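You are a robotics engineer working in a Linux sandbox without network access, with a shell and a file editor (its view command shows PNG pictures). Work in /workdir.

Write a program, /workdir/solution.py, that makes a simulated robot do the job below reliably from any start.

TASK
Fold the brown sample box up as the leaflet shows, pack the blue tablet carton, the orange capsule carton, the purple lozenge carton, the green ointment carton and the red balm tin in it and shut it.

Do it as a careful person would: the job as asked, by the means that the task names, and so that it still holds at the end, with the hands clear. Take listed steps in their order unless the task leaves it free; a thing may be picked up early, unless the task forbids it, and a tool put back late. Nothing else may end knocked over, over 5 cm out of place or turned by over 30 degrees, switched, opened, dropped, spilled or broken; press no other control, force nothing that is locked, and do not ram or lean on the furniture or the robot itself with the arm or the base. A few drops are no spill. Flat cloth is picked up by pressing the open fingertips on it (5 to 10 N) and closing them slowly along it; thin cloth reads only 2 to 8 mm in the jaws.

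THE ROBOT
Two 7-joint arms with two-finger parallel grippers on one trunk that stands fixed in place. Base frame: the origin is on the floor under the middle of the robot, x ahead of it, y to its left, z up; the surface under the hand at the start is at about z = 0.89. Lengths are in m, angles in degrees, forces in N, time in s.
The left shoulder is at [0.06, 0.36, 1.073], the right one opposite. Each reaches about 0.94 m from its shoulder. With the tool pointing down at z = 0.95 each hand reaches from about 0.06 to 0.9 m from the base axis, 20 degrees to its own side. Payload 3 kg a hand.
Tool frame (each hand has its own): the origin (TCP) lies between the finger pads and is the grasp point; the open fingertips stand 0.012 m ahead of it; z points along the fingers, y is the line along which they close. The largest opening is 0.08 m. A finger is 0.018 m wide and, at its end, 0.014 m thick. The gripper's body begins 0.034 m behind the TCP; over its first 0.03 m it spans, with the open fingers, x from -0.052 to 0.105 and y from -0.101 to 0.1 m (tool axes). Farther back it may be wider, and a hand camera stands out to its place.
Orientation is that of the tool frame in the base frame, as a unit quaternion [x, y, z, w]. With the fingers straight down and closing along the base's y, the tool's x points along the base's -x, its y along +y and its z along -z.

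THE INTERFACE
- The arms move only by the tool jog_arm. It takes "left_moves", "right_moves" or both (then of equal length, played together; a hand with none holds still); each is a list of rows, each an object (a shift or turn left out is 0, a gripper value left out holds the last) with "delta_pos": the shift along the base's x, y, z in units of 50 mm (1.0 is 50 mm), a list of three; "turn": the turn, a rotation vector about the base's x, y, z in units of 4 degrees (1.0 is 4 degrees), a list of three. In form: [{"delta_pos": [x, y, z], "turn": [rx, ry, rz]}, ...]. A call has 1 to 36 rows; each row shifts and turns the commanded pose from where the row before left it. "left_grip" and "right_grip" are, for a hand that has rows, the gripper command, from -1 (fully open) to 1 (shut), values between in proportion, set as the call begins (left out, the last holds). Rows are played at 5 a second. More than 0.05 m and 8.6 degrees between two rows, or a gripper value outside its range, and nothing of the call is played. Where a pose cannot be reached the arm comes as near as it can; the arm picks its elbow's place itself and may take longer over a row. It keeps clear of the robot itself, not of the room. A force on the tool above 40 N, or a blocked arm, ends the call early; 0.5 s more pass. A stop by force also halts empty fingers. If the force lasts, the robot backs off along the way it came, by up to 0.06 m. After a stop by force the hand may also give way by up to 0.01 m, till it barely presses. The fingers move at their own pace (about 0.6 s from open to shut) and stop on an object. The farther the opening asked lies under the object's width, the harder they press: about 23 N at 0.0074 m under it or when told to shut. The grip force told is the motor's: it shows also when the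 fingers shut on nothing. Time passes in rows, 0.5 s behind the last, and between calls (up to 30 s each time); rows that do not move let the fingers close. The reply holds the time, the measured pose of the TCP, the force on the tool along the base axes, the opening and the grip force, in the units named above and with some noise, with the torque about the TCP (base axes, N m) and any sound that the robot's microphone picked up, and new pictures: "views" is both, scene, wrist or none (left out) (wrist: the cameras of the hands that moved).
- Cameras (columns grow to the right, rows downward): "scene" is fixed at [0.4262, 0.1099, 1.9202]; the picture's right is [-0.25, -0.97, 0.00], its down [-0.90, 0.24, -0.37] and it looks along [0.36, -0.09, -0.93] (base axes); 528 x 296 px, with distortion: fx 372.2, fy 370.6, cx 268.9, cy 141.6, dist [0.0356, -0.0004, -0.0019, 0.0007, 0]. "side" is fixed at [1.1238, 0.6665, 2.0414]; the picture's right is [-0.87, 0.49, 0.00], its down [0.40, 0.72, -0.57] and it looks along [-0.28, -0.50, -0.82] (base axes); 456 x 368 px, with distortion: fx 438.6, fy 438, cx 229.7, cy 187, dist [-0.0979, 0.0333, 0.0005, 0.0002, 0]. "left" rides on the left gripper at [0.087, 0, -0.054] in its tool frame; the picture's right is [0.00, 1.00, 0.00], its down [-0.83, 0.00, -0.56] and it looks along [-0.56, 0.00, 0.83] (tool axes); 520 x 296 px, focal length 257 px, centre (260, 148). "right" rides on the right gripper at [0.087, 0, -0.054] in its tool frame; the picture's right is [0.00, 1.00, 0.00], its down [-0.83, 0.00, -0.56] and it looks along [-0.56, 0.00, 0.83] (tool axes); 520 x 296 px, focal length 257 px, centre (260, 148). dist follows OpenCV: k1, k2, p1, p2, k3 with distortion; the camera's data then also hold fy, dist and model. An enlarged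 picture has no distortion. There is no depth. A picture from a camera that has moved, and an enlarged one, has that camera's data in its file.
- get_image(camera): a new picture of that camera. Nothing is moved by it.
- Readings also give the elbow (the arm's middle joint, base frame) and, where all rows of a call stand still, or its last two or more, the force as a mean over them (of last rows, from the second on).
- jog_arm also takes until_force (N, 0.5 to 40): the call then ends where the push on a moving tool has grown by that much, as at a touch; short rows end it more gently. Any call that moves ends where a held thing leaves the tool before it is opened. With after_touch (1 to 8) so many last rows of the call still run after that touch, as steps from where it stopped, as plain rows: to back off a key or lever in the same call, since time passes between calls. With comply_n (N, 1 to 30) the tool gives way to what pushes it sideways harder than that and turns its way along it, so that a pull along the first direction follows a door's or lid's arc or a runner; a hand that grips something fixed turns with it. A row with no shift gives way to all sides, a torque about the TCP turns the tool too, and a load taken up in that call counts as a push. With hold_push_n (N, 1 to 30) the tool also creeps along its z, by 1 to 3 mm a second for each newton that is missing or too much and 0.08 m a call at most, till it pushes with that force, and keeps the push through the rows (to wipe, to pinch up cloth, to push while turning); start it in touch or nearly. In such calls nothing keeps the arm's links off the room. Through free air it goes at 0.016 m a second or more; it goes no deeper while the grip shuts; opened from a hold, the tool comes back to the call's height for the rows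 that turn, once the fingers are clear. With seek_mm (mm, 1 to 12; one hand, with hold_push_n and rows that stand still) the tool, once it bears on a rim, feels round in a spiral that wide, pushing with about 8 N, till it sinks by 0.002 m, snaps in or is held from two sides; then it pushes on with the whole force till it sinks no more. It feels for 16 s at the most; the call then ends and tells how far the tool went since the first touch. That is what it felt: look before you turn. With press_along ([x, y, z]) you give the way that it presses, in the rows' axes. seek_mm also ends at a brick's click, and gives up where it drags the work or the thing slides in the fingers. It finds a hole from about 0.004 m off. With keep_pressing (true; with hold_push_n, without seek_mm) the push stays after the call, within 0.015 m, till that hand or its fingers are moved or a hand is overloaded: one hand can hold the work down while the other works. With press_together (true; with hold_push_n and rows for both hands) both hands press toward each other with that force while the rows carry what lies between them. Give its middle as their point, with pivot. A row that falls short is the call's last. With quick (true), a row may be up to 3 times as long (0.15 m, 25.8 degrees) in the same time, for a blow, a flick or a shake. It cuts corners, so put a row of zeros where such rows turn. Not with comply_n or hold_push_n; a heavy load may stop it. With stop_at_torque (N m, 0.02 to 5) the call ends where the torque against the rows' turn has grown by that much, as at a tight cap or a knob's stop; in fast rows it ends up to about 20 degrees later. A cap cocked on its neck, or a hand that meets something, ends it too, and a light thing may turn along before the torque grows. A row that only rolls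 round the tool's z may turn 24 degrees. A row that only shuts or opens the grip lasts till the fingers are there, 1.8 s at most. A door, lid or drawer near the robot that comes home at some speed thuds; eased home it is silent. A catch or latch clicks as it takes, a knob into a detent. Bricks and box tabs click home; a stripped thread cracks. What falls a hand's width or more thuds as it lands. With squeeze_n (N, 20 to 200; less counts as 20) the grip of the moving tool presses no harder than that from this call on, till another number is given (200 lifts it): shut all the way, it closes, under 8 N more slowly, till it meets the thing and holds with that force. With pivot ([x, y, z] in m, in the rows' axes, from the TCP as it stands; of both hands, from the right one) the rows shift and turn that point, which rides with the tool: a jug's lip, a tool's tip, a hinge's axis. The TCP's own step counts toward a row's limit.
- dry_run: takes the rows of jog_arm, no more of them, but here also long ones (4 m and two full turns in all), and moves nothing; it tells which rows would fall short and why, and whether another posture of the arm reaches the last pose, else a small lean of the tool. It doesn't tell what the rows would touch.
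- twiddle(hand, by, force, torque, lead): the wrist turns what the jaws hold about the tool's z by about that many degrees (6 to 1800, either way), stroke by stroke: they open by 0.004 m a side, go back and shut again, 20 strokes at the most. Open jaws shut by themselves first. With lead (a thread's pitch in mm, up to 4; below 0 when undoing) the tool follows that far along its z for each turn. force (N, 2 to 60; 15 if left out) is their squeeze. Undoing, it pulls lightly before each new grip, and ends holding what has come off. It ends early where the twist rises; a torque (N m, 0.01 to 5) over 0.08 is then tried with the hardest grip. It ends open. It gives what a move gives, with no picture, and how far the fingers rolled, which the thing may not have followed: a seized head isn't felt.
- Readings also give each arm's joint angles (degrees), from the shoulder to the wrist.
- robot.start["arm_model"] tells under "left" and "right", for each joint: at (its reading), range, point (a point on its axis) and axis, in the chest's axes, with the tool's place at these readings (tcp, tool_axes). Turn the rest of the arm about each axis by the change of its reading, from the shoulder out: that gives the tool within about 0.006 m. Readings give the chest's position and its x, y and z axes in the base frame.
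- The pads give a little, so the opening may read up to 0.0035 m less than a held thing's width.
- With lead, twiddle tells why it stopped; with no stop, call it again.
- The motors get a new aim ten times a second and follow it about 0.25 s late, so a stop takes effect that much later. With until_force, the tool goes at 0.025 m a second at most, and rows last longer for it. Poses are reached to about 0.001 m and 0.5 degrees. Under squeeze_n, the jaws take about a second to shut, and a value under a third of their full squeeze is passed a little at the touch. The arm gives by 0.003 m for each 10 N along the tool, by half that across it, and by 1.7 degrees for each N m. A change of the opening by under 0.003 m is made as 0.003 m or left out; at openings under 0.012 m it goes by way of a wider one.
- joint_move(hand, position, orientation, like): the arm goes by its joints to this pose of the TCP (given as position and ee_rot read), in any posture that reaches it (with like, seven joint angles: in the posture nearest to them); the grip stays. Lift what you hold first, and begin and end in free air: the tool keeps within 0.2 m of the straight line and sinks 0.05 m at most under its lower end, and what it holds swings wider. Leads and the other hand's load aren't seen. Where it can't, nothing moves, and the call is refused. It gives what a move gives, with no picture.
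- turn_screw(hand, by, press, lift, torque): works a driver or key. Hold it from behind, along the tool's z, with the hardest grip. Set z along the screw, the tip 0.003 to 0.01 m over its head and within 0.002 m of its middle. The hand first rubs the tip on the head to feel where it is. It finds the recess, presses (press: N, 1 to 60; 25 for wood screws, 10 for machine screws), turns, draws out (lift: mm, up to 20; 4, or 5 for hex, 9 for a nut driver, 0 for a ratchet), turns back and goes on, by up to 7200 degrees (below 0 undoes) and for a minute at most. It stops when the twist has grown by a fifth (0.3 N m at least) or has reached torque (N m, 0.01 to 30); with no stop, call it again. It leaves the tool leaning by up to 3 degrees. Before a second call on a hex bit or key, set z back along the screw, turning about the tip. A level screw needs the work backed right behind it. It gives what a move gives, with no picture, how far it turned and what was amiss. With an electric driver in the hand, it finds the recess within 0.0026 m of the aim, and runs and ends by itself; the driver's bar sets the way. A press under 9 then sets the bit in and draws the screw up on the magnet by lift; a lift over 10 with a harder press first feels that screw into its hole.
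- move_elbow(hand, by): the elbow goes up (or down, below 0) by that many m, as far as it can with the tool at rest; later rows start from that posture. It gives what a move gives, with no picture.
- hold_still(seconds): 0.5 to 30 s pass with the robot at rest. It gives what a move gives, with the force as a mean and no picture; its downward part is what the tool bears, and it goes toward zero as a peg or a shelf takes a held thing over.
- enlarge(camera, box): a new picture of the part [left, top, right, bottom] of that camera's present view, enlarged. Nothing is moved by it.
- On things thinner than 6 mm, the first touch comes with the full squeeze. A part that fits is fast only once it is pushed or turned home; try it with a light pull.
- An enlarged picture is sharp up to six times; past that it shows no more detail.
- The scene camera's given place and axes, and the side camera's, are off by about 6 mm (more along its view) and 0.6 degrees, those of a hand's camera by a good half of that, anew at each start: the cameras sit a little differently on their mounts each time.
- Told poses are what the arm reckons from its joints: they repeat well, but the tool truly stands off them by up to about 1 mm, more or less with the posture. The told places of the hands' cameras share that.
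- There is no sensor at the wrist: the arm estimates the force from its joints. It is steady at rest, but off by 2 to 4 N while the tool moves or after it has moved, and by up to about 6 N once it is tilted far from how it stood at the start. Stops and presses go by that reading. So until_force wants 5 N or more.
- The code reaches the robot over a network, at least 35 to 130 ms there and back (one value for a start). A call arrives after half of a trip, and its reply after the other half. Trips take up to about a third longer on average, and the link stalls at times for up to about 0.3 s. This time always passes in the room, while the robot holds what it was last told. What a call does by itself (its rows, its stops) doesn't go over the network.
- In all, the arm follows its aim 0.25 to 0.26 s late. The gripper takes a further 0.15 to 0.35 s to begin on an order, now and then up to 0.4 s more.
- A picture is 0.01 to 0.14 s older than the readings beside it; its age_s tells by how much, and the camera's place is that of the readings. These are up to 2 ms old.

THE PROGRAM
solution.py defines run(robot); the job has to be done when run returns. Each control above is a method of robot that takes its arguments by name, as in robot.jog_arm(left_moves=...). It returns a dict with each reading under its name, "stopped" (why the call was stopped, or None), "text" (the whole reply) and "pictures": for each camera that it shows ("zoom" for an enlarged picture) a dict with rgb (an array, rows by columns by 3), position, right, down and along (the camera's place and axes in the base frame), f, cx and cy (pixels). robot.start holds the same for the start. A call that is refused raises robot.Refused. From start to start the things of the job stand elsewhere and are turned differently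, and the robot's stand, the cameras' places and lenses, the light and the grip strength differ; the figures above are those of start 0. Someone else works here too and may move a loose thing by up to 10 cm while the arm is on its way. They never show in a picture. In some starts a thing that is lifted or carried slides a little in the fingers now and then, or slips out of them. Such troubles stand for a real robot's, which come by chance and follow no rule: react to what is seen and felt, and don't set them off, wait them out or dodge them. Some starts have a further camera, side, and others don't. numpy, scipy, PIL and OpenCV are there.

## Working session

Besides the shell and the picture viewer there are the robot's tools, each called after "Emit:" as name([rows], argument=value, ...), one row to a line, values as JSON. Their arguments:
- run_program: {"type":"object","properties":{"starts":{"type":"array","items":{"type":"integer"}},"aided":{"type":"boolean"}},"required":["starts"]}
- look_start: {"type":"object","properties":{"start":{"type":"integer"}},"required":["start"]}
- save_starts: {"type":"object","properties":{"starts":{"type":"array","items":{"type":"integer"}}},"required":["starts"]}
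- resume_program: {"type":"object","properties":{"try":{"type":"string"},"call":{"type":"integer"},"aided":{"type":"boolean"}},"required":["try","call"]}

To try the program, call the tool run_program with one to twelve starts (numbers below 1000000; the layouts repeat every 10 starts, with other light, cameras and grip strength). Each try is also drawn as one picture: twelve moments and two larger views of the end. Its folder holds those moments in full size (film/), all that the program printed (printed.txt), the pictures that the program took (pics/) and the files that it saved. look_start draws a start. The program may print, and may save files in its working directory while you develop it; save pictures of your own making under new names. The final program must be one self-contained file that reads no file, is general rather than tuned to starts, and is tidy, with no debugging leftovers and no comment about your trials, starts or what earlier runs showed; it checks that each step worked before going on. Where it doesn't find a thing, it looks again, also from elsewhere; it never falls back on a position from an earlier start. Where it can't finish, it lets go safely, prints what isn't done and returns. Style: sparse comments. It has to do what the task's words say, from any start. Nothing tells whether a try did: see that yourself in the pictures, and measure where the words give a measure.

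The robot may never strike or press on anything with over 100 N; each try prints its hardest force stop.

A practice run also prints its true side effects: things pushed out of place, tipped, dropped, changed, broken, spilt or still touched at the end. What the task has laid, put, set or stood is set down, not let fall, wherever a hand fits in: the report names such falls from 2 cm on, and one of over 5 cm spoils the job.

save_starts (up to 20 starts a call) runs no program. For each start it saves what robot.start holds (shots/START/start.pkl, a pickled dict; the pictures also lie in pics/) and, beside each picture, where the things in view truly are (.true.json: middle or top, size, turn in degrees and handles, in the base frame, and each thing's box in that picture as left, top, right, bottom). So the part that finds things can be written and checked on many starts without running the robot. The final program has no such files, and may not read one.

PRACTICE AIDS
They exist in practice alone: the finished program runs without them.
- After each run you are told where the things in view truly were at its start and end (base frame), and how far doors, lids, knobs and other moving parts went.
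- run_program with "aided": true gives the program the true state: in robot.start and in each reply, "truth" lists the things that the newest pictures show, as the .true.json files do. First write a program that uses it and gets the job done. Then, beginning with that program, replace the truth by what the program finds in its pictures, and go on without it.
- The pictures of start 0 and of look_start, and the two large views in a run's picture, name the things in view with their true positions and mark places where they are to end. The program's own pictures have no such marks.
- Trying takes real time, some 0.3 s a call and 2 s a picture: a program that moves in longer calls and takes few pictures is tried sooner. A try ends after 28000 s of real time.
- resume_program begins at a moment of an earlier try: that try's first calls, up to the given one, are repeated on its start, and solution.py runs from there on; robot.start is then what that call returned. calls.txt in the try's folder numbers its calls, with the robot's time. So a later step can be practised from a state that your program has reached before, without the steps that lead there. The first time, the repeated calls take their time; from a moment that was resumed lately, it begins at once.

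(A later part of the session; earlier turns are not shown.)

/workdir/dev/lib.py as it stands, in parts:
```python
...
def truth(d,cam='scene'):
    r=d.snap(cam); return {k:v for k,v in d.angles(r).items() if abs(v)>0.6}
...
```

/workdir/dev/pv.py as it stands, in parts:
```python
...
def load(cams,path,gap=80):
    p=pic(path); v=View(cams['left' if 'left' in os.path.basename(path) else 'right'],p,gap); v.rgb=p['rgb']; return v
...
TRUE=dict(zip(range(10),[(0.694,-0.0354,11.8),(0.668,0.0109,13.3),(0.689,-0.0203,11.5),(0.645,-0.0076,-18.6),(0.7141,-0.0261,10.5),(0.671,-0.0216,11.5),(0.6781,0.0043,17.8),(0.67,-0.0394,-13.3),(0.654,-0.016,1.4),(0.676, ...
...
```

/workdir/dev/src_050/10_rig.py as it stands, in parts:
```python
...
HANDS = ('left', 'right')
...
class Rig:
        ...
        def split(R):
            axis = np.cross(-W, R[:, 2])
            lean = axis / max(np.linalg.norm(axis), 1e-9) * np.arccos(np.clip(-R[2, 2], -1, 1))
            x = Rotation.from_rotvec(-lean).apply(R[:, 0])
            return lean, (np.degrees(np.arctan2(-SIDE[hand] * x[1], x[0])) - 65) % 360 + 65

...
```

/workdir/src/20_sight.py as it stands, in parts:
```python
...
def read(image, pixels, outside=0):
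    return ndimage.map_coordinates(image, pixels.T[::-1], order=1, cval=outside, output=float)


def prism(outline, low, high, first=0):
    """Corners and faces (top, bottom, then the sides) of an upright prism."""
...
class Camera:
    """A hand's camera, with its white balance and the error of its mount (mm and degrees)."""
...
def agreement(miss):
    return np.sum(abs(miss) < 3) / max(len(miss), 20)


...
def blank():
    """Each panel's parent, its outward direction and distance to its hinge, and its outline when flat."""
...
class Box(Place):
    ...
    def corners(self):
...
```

View /workdir/view/s.png

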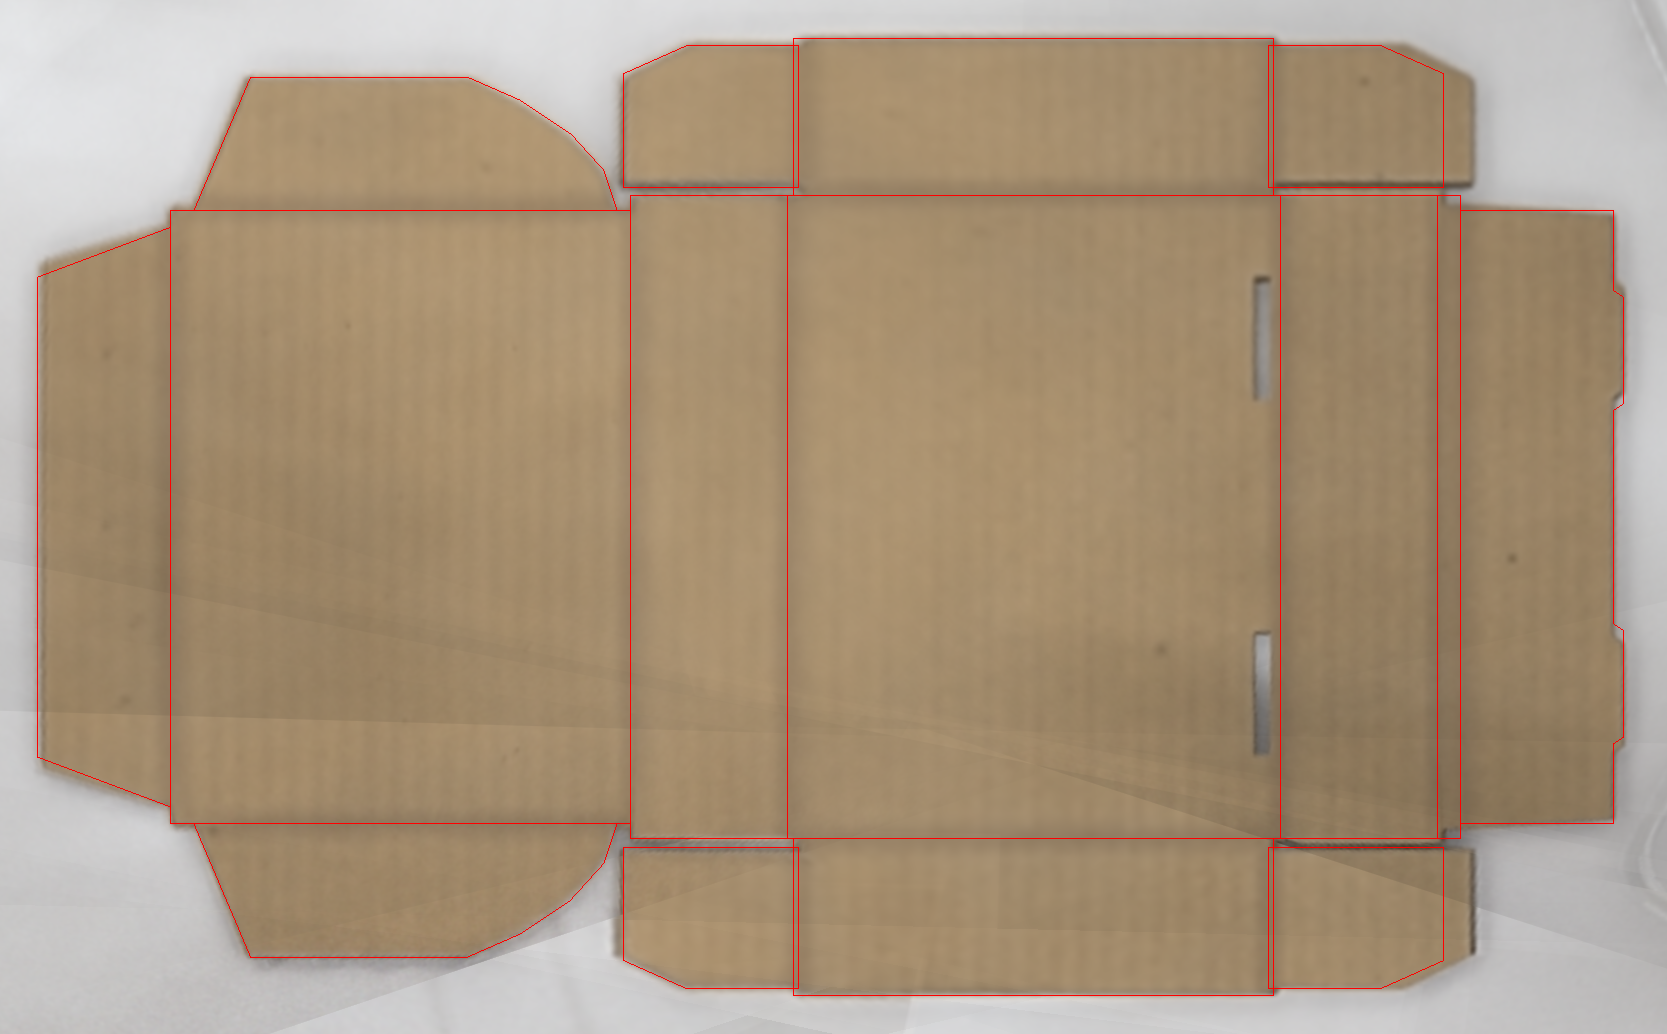

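```bash
cd /workdir; python3 - <<'E'
import pickle,numpy as np
d=pickle.load(open('runs/038_start18/truth.pkl','rb'))
T=d if isinstance(d,dict) else d[-1]
print(type(d), len(d))
T=T if isinstance(T,dict) else {t['name']:t for t in T}
for k,t in T.items():
    if isinstance(t,dict) and 'pivot' in t: print(k,t.get('size'),t['centre'],t['pivot'])
E
cat > /tmp/a.py <<'E'
exec(open('/workdir/dev/pv.py').read())
names='side_u ear_u bear bcut fear fcut ecut inner_v inner_u tab flap_v flap_u0 flap_u1 wing_u wv0 wv1 wv2 w1 w2 w3 lid_u top_u'.split()
x0=np.array([143.5,141.5,123,104,130,111,133,174,92,177,299,88,76,132,170,235,252,129,139,154,93,93.])
def setshape(x):
    g=dict(zip(names,x)); m=lambda *h:list(h)+[(-u,v) for u,v in h[::-1]]; P=blank(); O={}
    O['top']=m((g['top_u'],-121),(g['top_u'],-128)); iv,iu,tb=g['inner_v'],g['inner_u'],g['tab']
    O['inner']=m((iu,-128),(iu,-iv),(69,-iv),(67,-tb),(36,-tb),(34,-iv)); O['lid']=m((g['lid_u'],121),(g['lid_u'],259)); O['flap']=m((g['flap_u0'],259),(g['flap_u1'],g['flap_v']))
    for s,n in((-1,'near'),(1,'far')):
        O[n+' side']=[(s*u,v) for u,v in((96.5,-70.5),(g['side_u'],-70.5),(g['side_u'],70.5),(96.5,70.5))]
        O[n+' wing']=[(s*u,v) for u,v in((92,125),(104,g['w1']),(115,g['w2']),(125,g['w3']),(g['wing_u'],g['wv0']),(g['wing_u'],g['wv1']),(92,g['wv2']))]
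        for e,en in((-1,'front'),(1,'back')):
            L,c=g[en[0]+'ear'],g[en[0]+'cut']; O[f'{n} {en} ear']=[(s*u,e*v) for u,v in((99,70.5),(g['ear_u'],70.5),(g['ear_u'],c),(g['ecut'],L),(99,L))]
    for n,o in O.items(): Box.FLAT[n]=prism(o,0,3)[0]
setshape(x0); D=[]
for s in range(10,20):
    fs=sorted(glob.glob(f'runs/038_start{s}/pics/*_left.png')+glob.glob(f'runs/038_start{s}/pics/*_right.png'))[4:]
    cams={h:Camera() for h in HANDS}; Vs=[load(cams,f) for f in fs]; D.append((cams,Vs,Box(*TRUE[s%10])))
allV=[v for d in D for v in d[1]]
def project(p):
    setshape(p[:len(x0)]); out=[]; q=p[len(x0):].reshape(10,15)
    for (cams,Vs,b),e in zip(D,q):
        c=Box(b.origin[0]+e[12],b.origin[1]+e[13],b.yaw+e[14]).corners()
        out+=[v.project(c,e[:6] if v.camera is cams['left'] else e[6:12]) for v in Vs]
    return out
p,miss=fit(allV,'brown',Box.FACES,project,np.r_[x0,np.zeros(150)],np.r_[x0*0+3,([3,3,5,.4,.4,.4]*2+[0.00015,0.00015,0.03])*10],scales=(16,8,4,3,2))
print(dict(zip(names,p.round(1).tolist())),agreement(miss),np.median(abs(miss))); q=p[len(x0):].reshape(10,15); print(q[:,:12].mean(0),q[:,:12].std(0)); print(q[:,12:]*[1000,1000,1])
E
time python3 /tmp/a.py
```

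```text
<class 'dict'> 16
lid flap None [0.647, 0.262, 0.891] [0.647, 0.243, 0.891]
inner wall None [0.657, -0.167, 0.891] [0.657, -0.144, 0.891]
wall top None [0.657, -0.14, 0.891] [0.657, -0.137, 0.891]
front wall None [0.656, -0.113, 0.891] [0.656, -0.09, 0.891]
lid None [0.649, 0.174, 0.891] [0.651, 0.105, 0.891]
left front ear None [0.536, -0.119, 0.891] [0.535, -0.089, 0.891]
right front ear None [0.776, -0.113, 0.891] [0.776, -0.083, 0.891]
right lid wing None [0.759, 0.18, 0.891] [0.741, 0.177, 0.891]
{'side_u': 143.0, 'ear_u': 141.2, 'bear': 125.0, 'bcut': 105.3, 'fear': 129.7, 'fcut': 110.0, 'ecut': 131.4, 'inner_v': 172.1, 'inner_u': 92.0, 'tab': 175.1, 'flap_v': 297.9, 'flap_u0': 87.4, 'flap_u1': 75.4, 'wing_u': 130.8, 'wv0': 170.6, 'wv1': 237.3, 'wv2': 252.8, 'w1': 132.0, 'w2': 142.7, 'w3': 158.8, 'lid_u': 92.9, 'top_u': 94.3} 0.9552347320315746 0.4982786793678028
[-1.77 -0.99  3.46 -0.05  0.06  0.07  0.27  0.95  2.01  0.07  0.09  0.07] [2.59 2.19 5.17 0.26 0.28 0.13 2.01 3.24 5.7  0.46 0.23 0.33]
[[ 0.16  0.26  0.11]
 [-0.09  0.07 -0.13]
 [ 0.49 -0.4  -0.01]
 [-0.46  0.12 -0.05]
 [-0.39 -0.23  0.03]
 [-0.48  0.16 -0.04]
 [ 1.13 -0.29 -0.07]
 [ 0.48  0.42 -0.03]
 [-0.1   0.07 -0.01]
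 [ 0.93  0.41 -0.07]]
real	0m19.071s
user	0m19.836s
sys	0m0.638s
```

```bash
cd /workdir && ls && ls src dev && wc -l src/*.py && cat src/00*.py src/10_rig.py
```

```text
dev
pics
runs
shots
solution.py
src
start0
view
dev:
50_fold_035.py
b.sh
e1.py
e2.py
e3.py
e4.py
e5.py
e6.py
e7.py
e8.py
kin.py
lib.py
mk.sh
mock.py
mont.py
ortho.py
posture.py
pr.sh
pv.py
r1.py
r2.py
r3.py
reach.py
sheet.py
src_050

src:
10_rig.py
20_sight.py
50_fold.py
60_pack.py
aid.py
  194 src/10_rig.py
  238 src/20_sight.py
  360 src/50_fold.py
   90 src/60_pack.py
   69 src/aid.py
  951 total
"""Fold the sample box, pack the five samples and shut it.

Box frame (mm): origin on the table under the middle of the base, v toward the
lid, u along the lid's hinge (away from the robot), w up.
"""
import re

import cv2
import numpy as np
from scipy import ndimage, optimize
from scipy.spatial.transform import Rotation

TABLE = 0.89
HANDS = ('left', 'right')
SIDE = {'left': 1, 'right': -1}
U, V, W = np.eye(3)


class Trouble(Exception):
    pass


class Slipped(Trouble):
    pass


def sin(a):
    return np.sin(np.radians(a))


def cos(a):
    return np.cos(np.radians(a))


def unit(v):
    v = np.asarray(v, float)
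    return v / np.linalg.norm(v)


def turn(axis, angle):
    return Rotation.from_rotvec(unit(axis) * np.radians(angle)).as_matrix()


def aim(z, x):
    """Tool axes with the fingers along z and the camera toward x."""
    z = unit(z)
    x = unit(x - z * (z @ x))
    return np.column_stack([x, np.cross(z, x), z])


def other(hand):
    return 'left' if hand == 'right' else 'right'


class Place:
    """A frame that lies on the table."""

    def __init__(self, x, y, yaw):
        self.origin = np.array([x, y, TABLE])
        self.yaw = yaw
        self.axes = turn(W, yaw)

    def point(self, p):
        return self.origin + np.asarray(p, float) @ self.axes.T / 1000

    def local(self, p):
        return (np.asarray(p) - self.origin) @ self.axes * 1000

    def tip(self, p, R):
        """The tool pose that puts the middle of the fingertips at p."""
        return self.point(p - 12 * R[:, 2]), self.axes @ R


class Rig:
    """The two arms, moved along lists of poses."""

    def __init__(self, robot):
        self.robot = robot
        self.state = robot.start
        self.clicks = 0
        self.goal = {h: self.pose(h) for h in HANDS}

    def pose(self, hand):
        return (np.array(self.state[hand + '_position']),
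                Rotation.from_quat(self.state[hand + '_ee_rot']).as_matrix())

    def force(self, hand):
        return np.array(self.state[hand + '_contact_force'])

    def opening(self, hand):
        return self.state[hand + '_opening'] * 1000

    def stretch(self, hand, pose):
        """How far the wrist is from the shoulder at that pose; 0.719 is the most."""
        p, R = pose
        start = self.robot.start
        arm = (p - 0.207 * R[:, 2] - start['chest position'] - start['arm_model'][hand]['point'][0]) @ R
        return np.hypot(np.hypot(*arm[:2]) - 0.088, arm[2])

    def steps(self, hand, path, step, swing):
        p, R = self.goal[hand]
        poses = []
        for q, Q in path:
            spin = Rotation.from_matrix(Q @ R.T).as_rotvec()
            n = int(np.ceil(max(np.linalg.norm(q - p) * 1000 / step, np.degrees(np.linalg.norm(spin)) / swing, 1e-6)))
            poses += [(p + (q - p) * f, Rotation.from_rotvec(spin * f).as_matrix() @ R)
                      for f in np.arange(1, n + 1) / n]
            p, R = q, Q
        return poses

    def rows(self, hand, poses):
        return [{'delta_pos': ((q - p) / 0.05).tolist(),
                 'turn': (Rotation.from_matrix(Q @ R.T).as_rotvec(degrees=True) / 4).tolist()}
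                for (p, R), (q, Q) in zip([self.goal[hand]] + poses, poses)]

    def go(self, paths, grips=None, step=40, swing=8, holding=False, **options):
        """Play the paths together. Openings and steps are in mm. Tells whether a touch ended it."""
        for h, gap in (grips or {}).items():
            options[h + '_grip'] = float(np.clip(1 - gap / 40, -1, 1))
        todo = {h: self.steps(h, path, step, swing) for h, path in paths.items()}
        while any(todo.values()):
            count = min(36, max(map(len, todo.values())))
            part = {h: (poses + paths[h][-1:] * count)[:count] for h, poses in todo.items()}
            self.state = self.robot.jog_arm(**{h + '_moves': self.rows(h, p) for h, p in part.items()}, **options)
            self.clicks += ' '.join(re.findall(r'heard:.*', self.state['text'])).count('click')
            stopped = self.state['stopped']
            short = re.search(r'out of reach[^(]*\b%d \(.*' % count, self.state['text'])
            if short and not stopped:
                print('SHORT', short.group())
            if not stopped:
                self.goal.update({h: p[-1] for h, p in part.items()})
                todo = {h: poses[count:] for h, poses in todo.items()}
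                continue
            self.goal = {h: self.pose(h) for h in HANDS}
            if 'as was asked' in stopped:
                return True
            if 'left the tool' not in stopped:
                raise Trouble(stopped)
            if holding:
                raise Slipped(stopped)
            row = re.search(r'row (\d+)', stopped)
            done = int(row.group(1)) - 1 if row else count - 1
            todo = {h: self.steps(h, poses[done:] or paths[h][-1:], step, swing) for h, poses in todo.items()}
        return False

    def move(self, hand, path, gap=None, **options):
        return self.go({hand: path}, None if gap is None else {hand: gap}, **options)

    def grip(self, hand, gap, force=200):
        self.move(hand, [self.goal[hand]], gap, squeeze_n=force)
        return self.opening(hand)

    def wait(self, seconds):
        self.state = self.robot.hold_still(seconds=seconds)

    def straighten(self, hand):
        """The elbow drifts as the wrist turns; bring it back without changing the tool's pose."""
        if abs(self.state[hand + '_joint angles'][0]) > 20:
            self.state = self.robot.joint_move(hand=hand, position=self.state[hand + '_position'],
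                                               orientation=self.state[hand + '_ee_rot'], like=[0, 5, -5, 114, 59, 80, 61])
            self.sync(hand)

    def sync(self, hand):
        self.goal[hand] = self.pose(hand)

    def shifted(self, hand, by):
        p, R = self.goal[hand]
        return p + np.asarray(by) / 1000, R

    def route(self, hand, pose, clear):
        """Up to the height `clear`, across, and down; the wrist turns the way that its joint allows."""
        def split(R):
            axis = np.cross(-W, R[:, 2])
            lean = axis / max(np.linalg.norm(axis), 1e-9) * np.arccos(np.clip(-R[2, 2], -1, 1))
            x = Rotation.from_rotvec(-lean).apply(R[:, 0])
            return lean, (np.degrees(np.arctan2(-SIDE[hand] * x[1], x[0])) - 65) % 360 + 65

        (p, R), (q, Q) = self.goal[hand], pose
        (lean0, twist0), (lean1, twist1) = split(R), split(Q)
        a = np.array([*p[:2], max(p[2], TABLE + clear / 1000)])
        b = np.array([*q[:2], max(q[2], TABLE + clear / 1000)])
        n = int(max(np.linalg.norm(b - a) / 0.038,
                    (abs(twist1 - twist0) + np.degrees(np.linalg.norm(lean1 - lean0))) / 7.8)) + 1
        path = [(a, R)]
        for f in np.linspace(0, 1, n + 1)[1:]:
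            twist = twist0 + (twist1 - twist0) * f
            upright = aim(-W, np.array([cos(twist), -SIDE[hand] * sin(twist), 0]))
            path.append((a + (b - a) * f, Rotation.from_rotvec(lean0 + (lean1 - lean0) * f).as_matrix() @ upright))
        return path + [pose]

    def travel(self, poses, grips=None, clear=100):
        self.go({h: self.route(h, pose, clear) for h, pose in poses.items()}, grips)
        for hand in poses:
            self.sync(hand)cat: 'src/00*.py': No such file or directory
```

```bash
cd /workdir && cat src/20_sight.py
```

```text
# ------------------------------------------------------------------ pictures

# Middle hue, its tolerance and the least saturation.
COLOURS = {'brown': (35, 19, 0.14), 'blue': (220, 20, 0.10), 'orange': (26, 9, 0.36),
           'purple': (265, 22, 0.09), 'green': (138, 35, 0.08), 'red': (3, 13, 0.22)}


def solid(mask):
    mask = cv2.morphologyEx(mask.astype(np.uint8), cv2.MORPH_CLOSE, cv2.getStructuringElement(cv2.MORPH_ELLIPSE, (9, 9)))
    return cv2.drawContours(mask, cv2.findContours(mask, cv2.RETR_EXTERNAL, cv2.CHAIN_APPROX_SIMPLE)[0], -1, 1, -1)


def edge_distance(mask):
    """Pixels to the mask's edge, below 0 inside."""
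    return cv2.distanceTransform(1 - mask, cv2.DIST_L2, 5) - cv2.distanceTransform(mask, cv2.DIST_L2, 5) + mask - 0.5


def read(image, pixels, outside=0):
    return ndimage.map_coordinates(image, pixels.T[::-1], order=1, cval=outside, output=float)


def prism(outline, low, high, first=0):
    """Corners and faces (top, bottom, then the sides) of an upright prism."""
    outline = np.array(outline, float)
    if cv2.contourArea(outline.astype(np.float32), True) < 0:
        outline = outline[::-1]
    n = len(outline)
    corners = np.array([[*p, w] for w in (high, low) for p in outline])
    faces = [range(n), range(2 * n - 1, n - 1, -1)] + [(i, i + n, (i + 1) % n + n, (i + 1) % n) for i in range(n)]
    return corners, [np.array(face) + first for face in faces]


class Camera:
    """A hand's camera, with its white balance and the error of its mount (mm and degrees)."""

    def __init__(self):
        self.white = None
        self.error = np.zeros(6)

    def balanced(self, rgb):
        if self.white is None:
            pixels = rgb[::3, ::3].reshape(-1, 3) + 1.0
            pixels = pixels[pixels.sum(1) > 0.5 * np.percentile(pixels.sum(1), 90)]
            tint = pixels / pixels.mean(1, keepdims=True)
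            warmth = tint[:, 0] - tint[:, 2]
            self.white = np.median(tint[warmth < np.percentile(warmth, 10) + 0.1], 0)
        return (rgb / self.white / 255).astype(np.float32)


class View:
    """A picture from a hand's camera, at twice its size."""

    def __init__(self, camera, picture, opening):
        self.camera = camera
        self.position = np.array(picture['position'])
        self.axes = np.column_stack([picture[k] for k in ('right', 'down', 'along')])
        self.f, self.centre = 2 * picture['f'], 2 * np.array([picture['cx'], picture['cy']]) - 0.5
        rgb = cv2.GaussianBlur(cv2.resize(camera.balanced(picture['rgb']), None, fx=2, fy=2), (0, 0), 1.2)
        self.hue, saturation, value = cv2.split(cv2.cvtColor(rgb, cv2.COLOR_RGB2HSV))
        self.saturation = saturation * value / (value + 0.15)
        rows, columns = np.indices(value.shape)
        self.valid = np.zeros(value.shape, np.uint8)
        self.valid[6:-6, 6:-6] = ((rows < 420) | (abs(columns - self.centre[0]) < 2.3 * opening - 28))[6:-6, 6:-6]

    def mask(self, colour):
        hue, tolerance, least = COLOURS[colour]
        return solid((abs((self.hue - hue + 180) % 360 - 180) < tolerance) & (self.saturation > least))

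    def frame(self, error=None):
        error = self.camera.error if error is None else error
        return self.position + self.axes @ error[:3] / 1000, self.axes @ Rotation.from_rotvec(error[3:], degrees=True).as_matrix()

    def project(self, points, error=None):
        position, axes = self.frame(error)
        d = (points - position) @ axes
        return self.centre + self.f * d[:, :2] / np.maximum(d[:, 2:], 0.01)

    def on_plane(self, pixels, height):
        position, axes = self.frame()
        rays = np.column_stack([(pixels - self.centre) / self.f, np.ones(len(pixels))]) @ axes.T
        return position + rays * (TABLE + height / 1000 - position[2]) / np.minimum(rays[:, 2:], -0.05)


def facing(faces, pixels):
    return [face for face in faces if cv2.contourArea(pixels[face].astype(np.float32), True) < 0]


def draw(faces, pixels, shape):
    mask = np.zeros(shape, np.uint8)
    for face in facing(faces, pixels):
        cv2.fillPoly(mask, [np.round(pixels[face] * 8).astype(np.int32)], 1, shift=3)
    return solid(mask)


def outline(faces, pixels, view):
    """Points on the model's silhouette, as weights of its corners, and how far off its edge each is."""
    edges = np.array(sorted({tuple(sorted(edge)) for face in facing(faces, pixels) for edge in zip(face, np.roll(face, 1))}))
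    counts = np.minimum(np.linalg.norm(pixels[edges[:, 0]] - pixels[edges[:, 1]], axis=1) // 8, 150).astype(int)
    a, b = np.repeat(edges, counts, 0).T
    f = np.concatenate([(np.arange(n) + 0.5) / n for n in counts])
    points = pixels[a] + (pixels[b] - pixels[a]) * f[:, None]
    depth = read(edge_distance(draw(faces, pixels, view.valid.shape)), points)
    keep = np.flatnonzero((depth > -2) & (read(view.valid, points) > 0.99))
    weights = np.zeros((len(keep), len(pixels)))
    weights[range(len(keep)), a[keep]] = 1 - f[keep]
    weights[range(len(keep)), b[keep]] = f[keep]
    return weights, depth[keep]


def fit(views, colour, faces, project, guess, spread, scales=(24, 16, 10, 6, 4, 3, 2, 2)):
    """Lay a model's silhouette on the edge of that colour. Gives its parameters and the misses in pixels."""
    distances = [edge_distance(view.mask(colour)) for view in views]
    guess, spread = np.append(guess, 0.0), np.append(spread, 1.0)
    free, p = np.flatnonzero(spread), guess.copy()

    def misses(q):
        return np.concatenate([read(distance, weights @ pixels, 99) - depth - q[-1] for distance, pixels, (weights, depth)
                               in zip(distances, project(q[:-1]), outlines)])

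    for scale in scales:
        outlines = [outline(faces, pixels, view) for view, pixels in zip(views, project(p[:-1]))]
        for _ in range(2):
            miss = misses(p)
            steps = np.diag(spread)[free] * 0.02
            slope = np.array([misses(p + step) - miss for step in steps]) / 0.02
            weight = 0.25 / (1 + (miss / scale) ** 2) ** 2 * (abs(slope).max(0, initial=0) < 1000)
            p[free] -= spread[free] * np.linalg.solve((slope * weight) @ slope.T + np.eye(len(free)),
                                                      (slope * weight) @ miss + (p - guess)[free] / spread[free])
    return p[:-1], misses(p)


def agreement(miss):
    return np.sum(abs(miss) < 3) / max(len(miss), 20)


# ------------------------------------------------------------------ the box

HALF_U, HALF_V, WALL = 96.5, 74.0, 47.0


def blank():
    """Each panel's parent, its outward direction and distance to its hinge, and its outline when flat."""
    def mirrored(*half):
        return list(half) + [(-u, v) for u, v in half[::-1]]

    panels = {'base': (None, V, 0, mirrored((96.5, -74), (96.5, 74))),
              'front': ('base', -V, 74, mirrored((96.5, -74), (96.5, -121))),
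              'top': ('front', -V, 121, mirrored((96.5, -121), (96.5, -128))),
              'inner': ('top', -V, 128, mirrored((92, -128), (92, -174), (68, -174), (66, -177), (34, -177), (32, -174))),
              'back': ('base', V, 74, mirrored((96.5, 74), (96.5, 121))),
              'lid': ('back', V, 121, mirrored((92, 121), (92, 259))),
              'flap': ('lid', V, 259, mirrored((87, 259), (72, 299)))}
    for s, name in ((-1, 'near'), (1, 'far')):
        panels[name + ' side'] = 'base', s * U, 96.5, [(s * u, v) for u, v in ((96.5, -72), (143.5, -72), (143.5, 72), (96.5, 72))]
        wing = (92, 125), (104, 129), (115, 139), (125, 154), (132, 170), (132, 235), (92, 252)
        panels[name + ' wing'] = 'lid', s * U, 92, [(s * u, v) for u, v in wing]
        for e, end in ((-1, 'front'), (1, 'back')):
            ear = (99, 70.5), (141.5, 70.5), (141.5, 104), (133, 123), (99, 123)
            panels[f'{name} {end} ear'] = name + ' side', e * V, 70.5, [(s * u, e * v) for u, v in ear]
    return panels


class Box(Place):
    """Where the box lies and how far each panel is folded."""

    PANELS = blank()
    FLAT, FACES = {}, []
    for name, panel in PANELS.items():
        FLAT[name], faces = prism(panel[3], 0, 3, sum(map(len, FLAT.values())))
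        FACES += faces

    def __init__(self, x, y, yaw, angles=()):
        super().__init__(x, y, yaw)
        self.angles = {**dict.fromkeys(self.PANELS, 0.0), **dict(angles)}

    def at(self, place):
        return Box(*place.origin[:2], place.yaw, self.angles)

    def corners(self):
        frames = {None: (np.eye(3), np.zeros(3))}
        for name, (parent, out, distance, _) in self.PANELS.items():
            R, shift = frames[parent]
            tilt = np.outer(W, out) - np.outer(out, W)
            Q = np.eye(3) + sin(self.angles[name]) * tilt + (1 - cos(self.angles[name])) * tilt @ tilt
            hinge = distance * out + 1.5 * W
            frames[name] = R @ Q, shift + R @ (hinge - Q @ hinge)
        return self.point(np.vstack([flat @ frames[name][0].T + frames[name][1] for name, flat in self.FLAT.items()]))

    def searched(self, views, reach=0.14):
        """The best match on a coarse map of the table, within reach of this place."""
        cell, half, n = 0.005, 66, 66 + int(reach / 0.005)
        grid = np.array([(x, y, 0) for y in range(-n, n + 1) for x in range(-n, n + 1)]) * cell + self.origin
        maps = [read((2.0 * view.mask('brown') - 1) * view.valid, view.project(grid)).reshape(2 * n + 1, -1).astype(np.float32)
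                for view in views]
        found = []
        for yaw in self.yaw + np.arange(-44, 45, 4):
            corners, score = Box(*self.origin[:2], yaw, self.angles).corners(), 0
            for view, seen in zip(views, maps):
                shadow = (view.on_plane(view.project(corners), 0) - self.origin)[:, :2] / cell + half
                stencil = np.zeros((2 * half + 1,) * 2, np.float32)
                for face in self.FACES:
                    cv2.fillPoly(stencil, [np.round(shadow[face]).astype(np.int32)], 1)
                score = score + cv2.matchTemplate(seen, stencil, cv2.TM_CCORR)
            _, best, _, where = cv2.minMaxLoc(score)
            found.append((best, *(self.origin[:2] + (np.array(where) - n + half) * cell), yaw))
        return Box(*max(found)[1:], self.angles)

    def fitted(self, views, hinges=(), cameras=()):
        """The place, those hinges and those cameras' errors, refined. Also gives the share of the edge that agrees."""
        def unpack(p):
            return Box(*p[:3], {**self.angles, **dict(zip(hinges, p[3:]))}), dict(zip(cameras, p[3 + len(hinges):].reshape(-1, 6)))

        def project(p):
            box, errors = unpack(p)
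            corners = box.corners()
            return [view.project(corners, errors.get(view.camera)) for view in views]

        p, miss = fit(views, 'brown', self.FACES, project,
                      [*self.origin[:2], self.yaw, *(self.angles[name] for name in hinges)] + [0] * 6 * len(cameras),
                      [0.02, 0.02, 5] + [4] * len(hinges) + [3, 3, 3, 0.4, 0.4, 0.4] * len(cameras))
        box, errors = unpack(p)
        for camera, error in errors.items():
            camera.error = error
        return box, agreement(miss)

    def scanned(self, views, hinge):
        """With that hinge at the angle that explains the pictures best, or left as it is if they don't tell."""
        masks = [view.mask('brown') for view in views]

        def wrong(box):
            corners = box.corners()
            return sum(np.count_nonzero((draw(self.FACES, view.project(corners), mask.shape) ^ mask) & view.valid)
                       for view, mask in zip(views, masks))

        others = [Box(*self.origin[:2], self.yaw, {**self.angles, hinge: angle}) for angle in range(0, 121, 8)]
        return min([self] + others, key=lambda box: wrong(box) + 150 * (box is not self))
```

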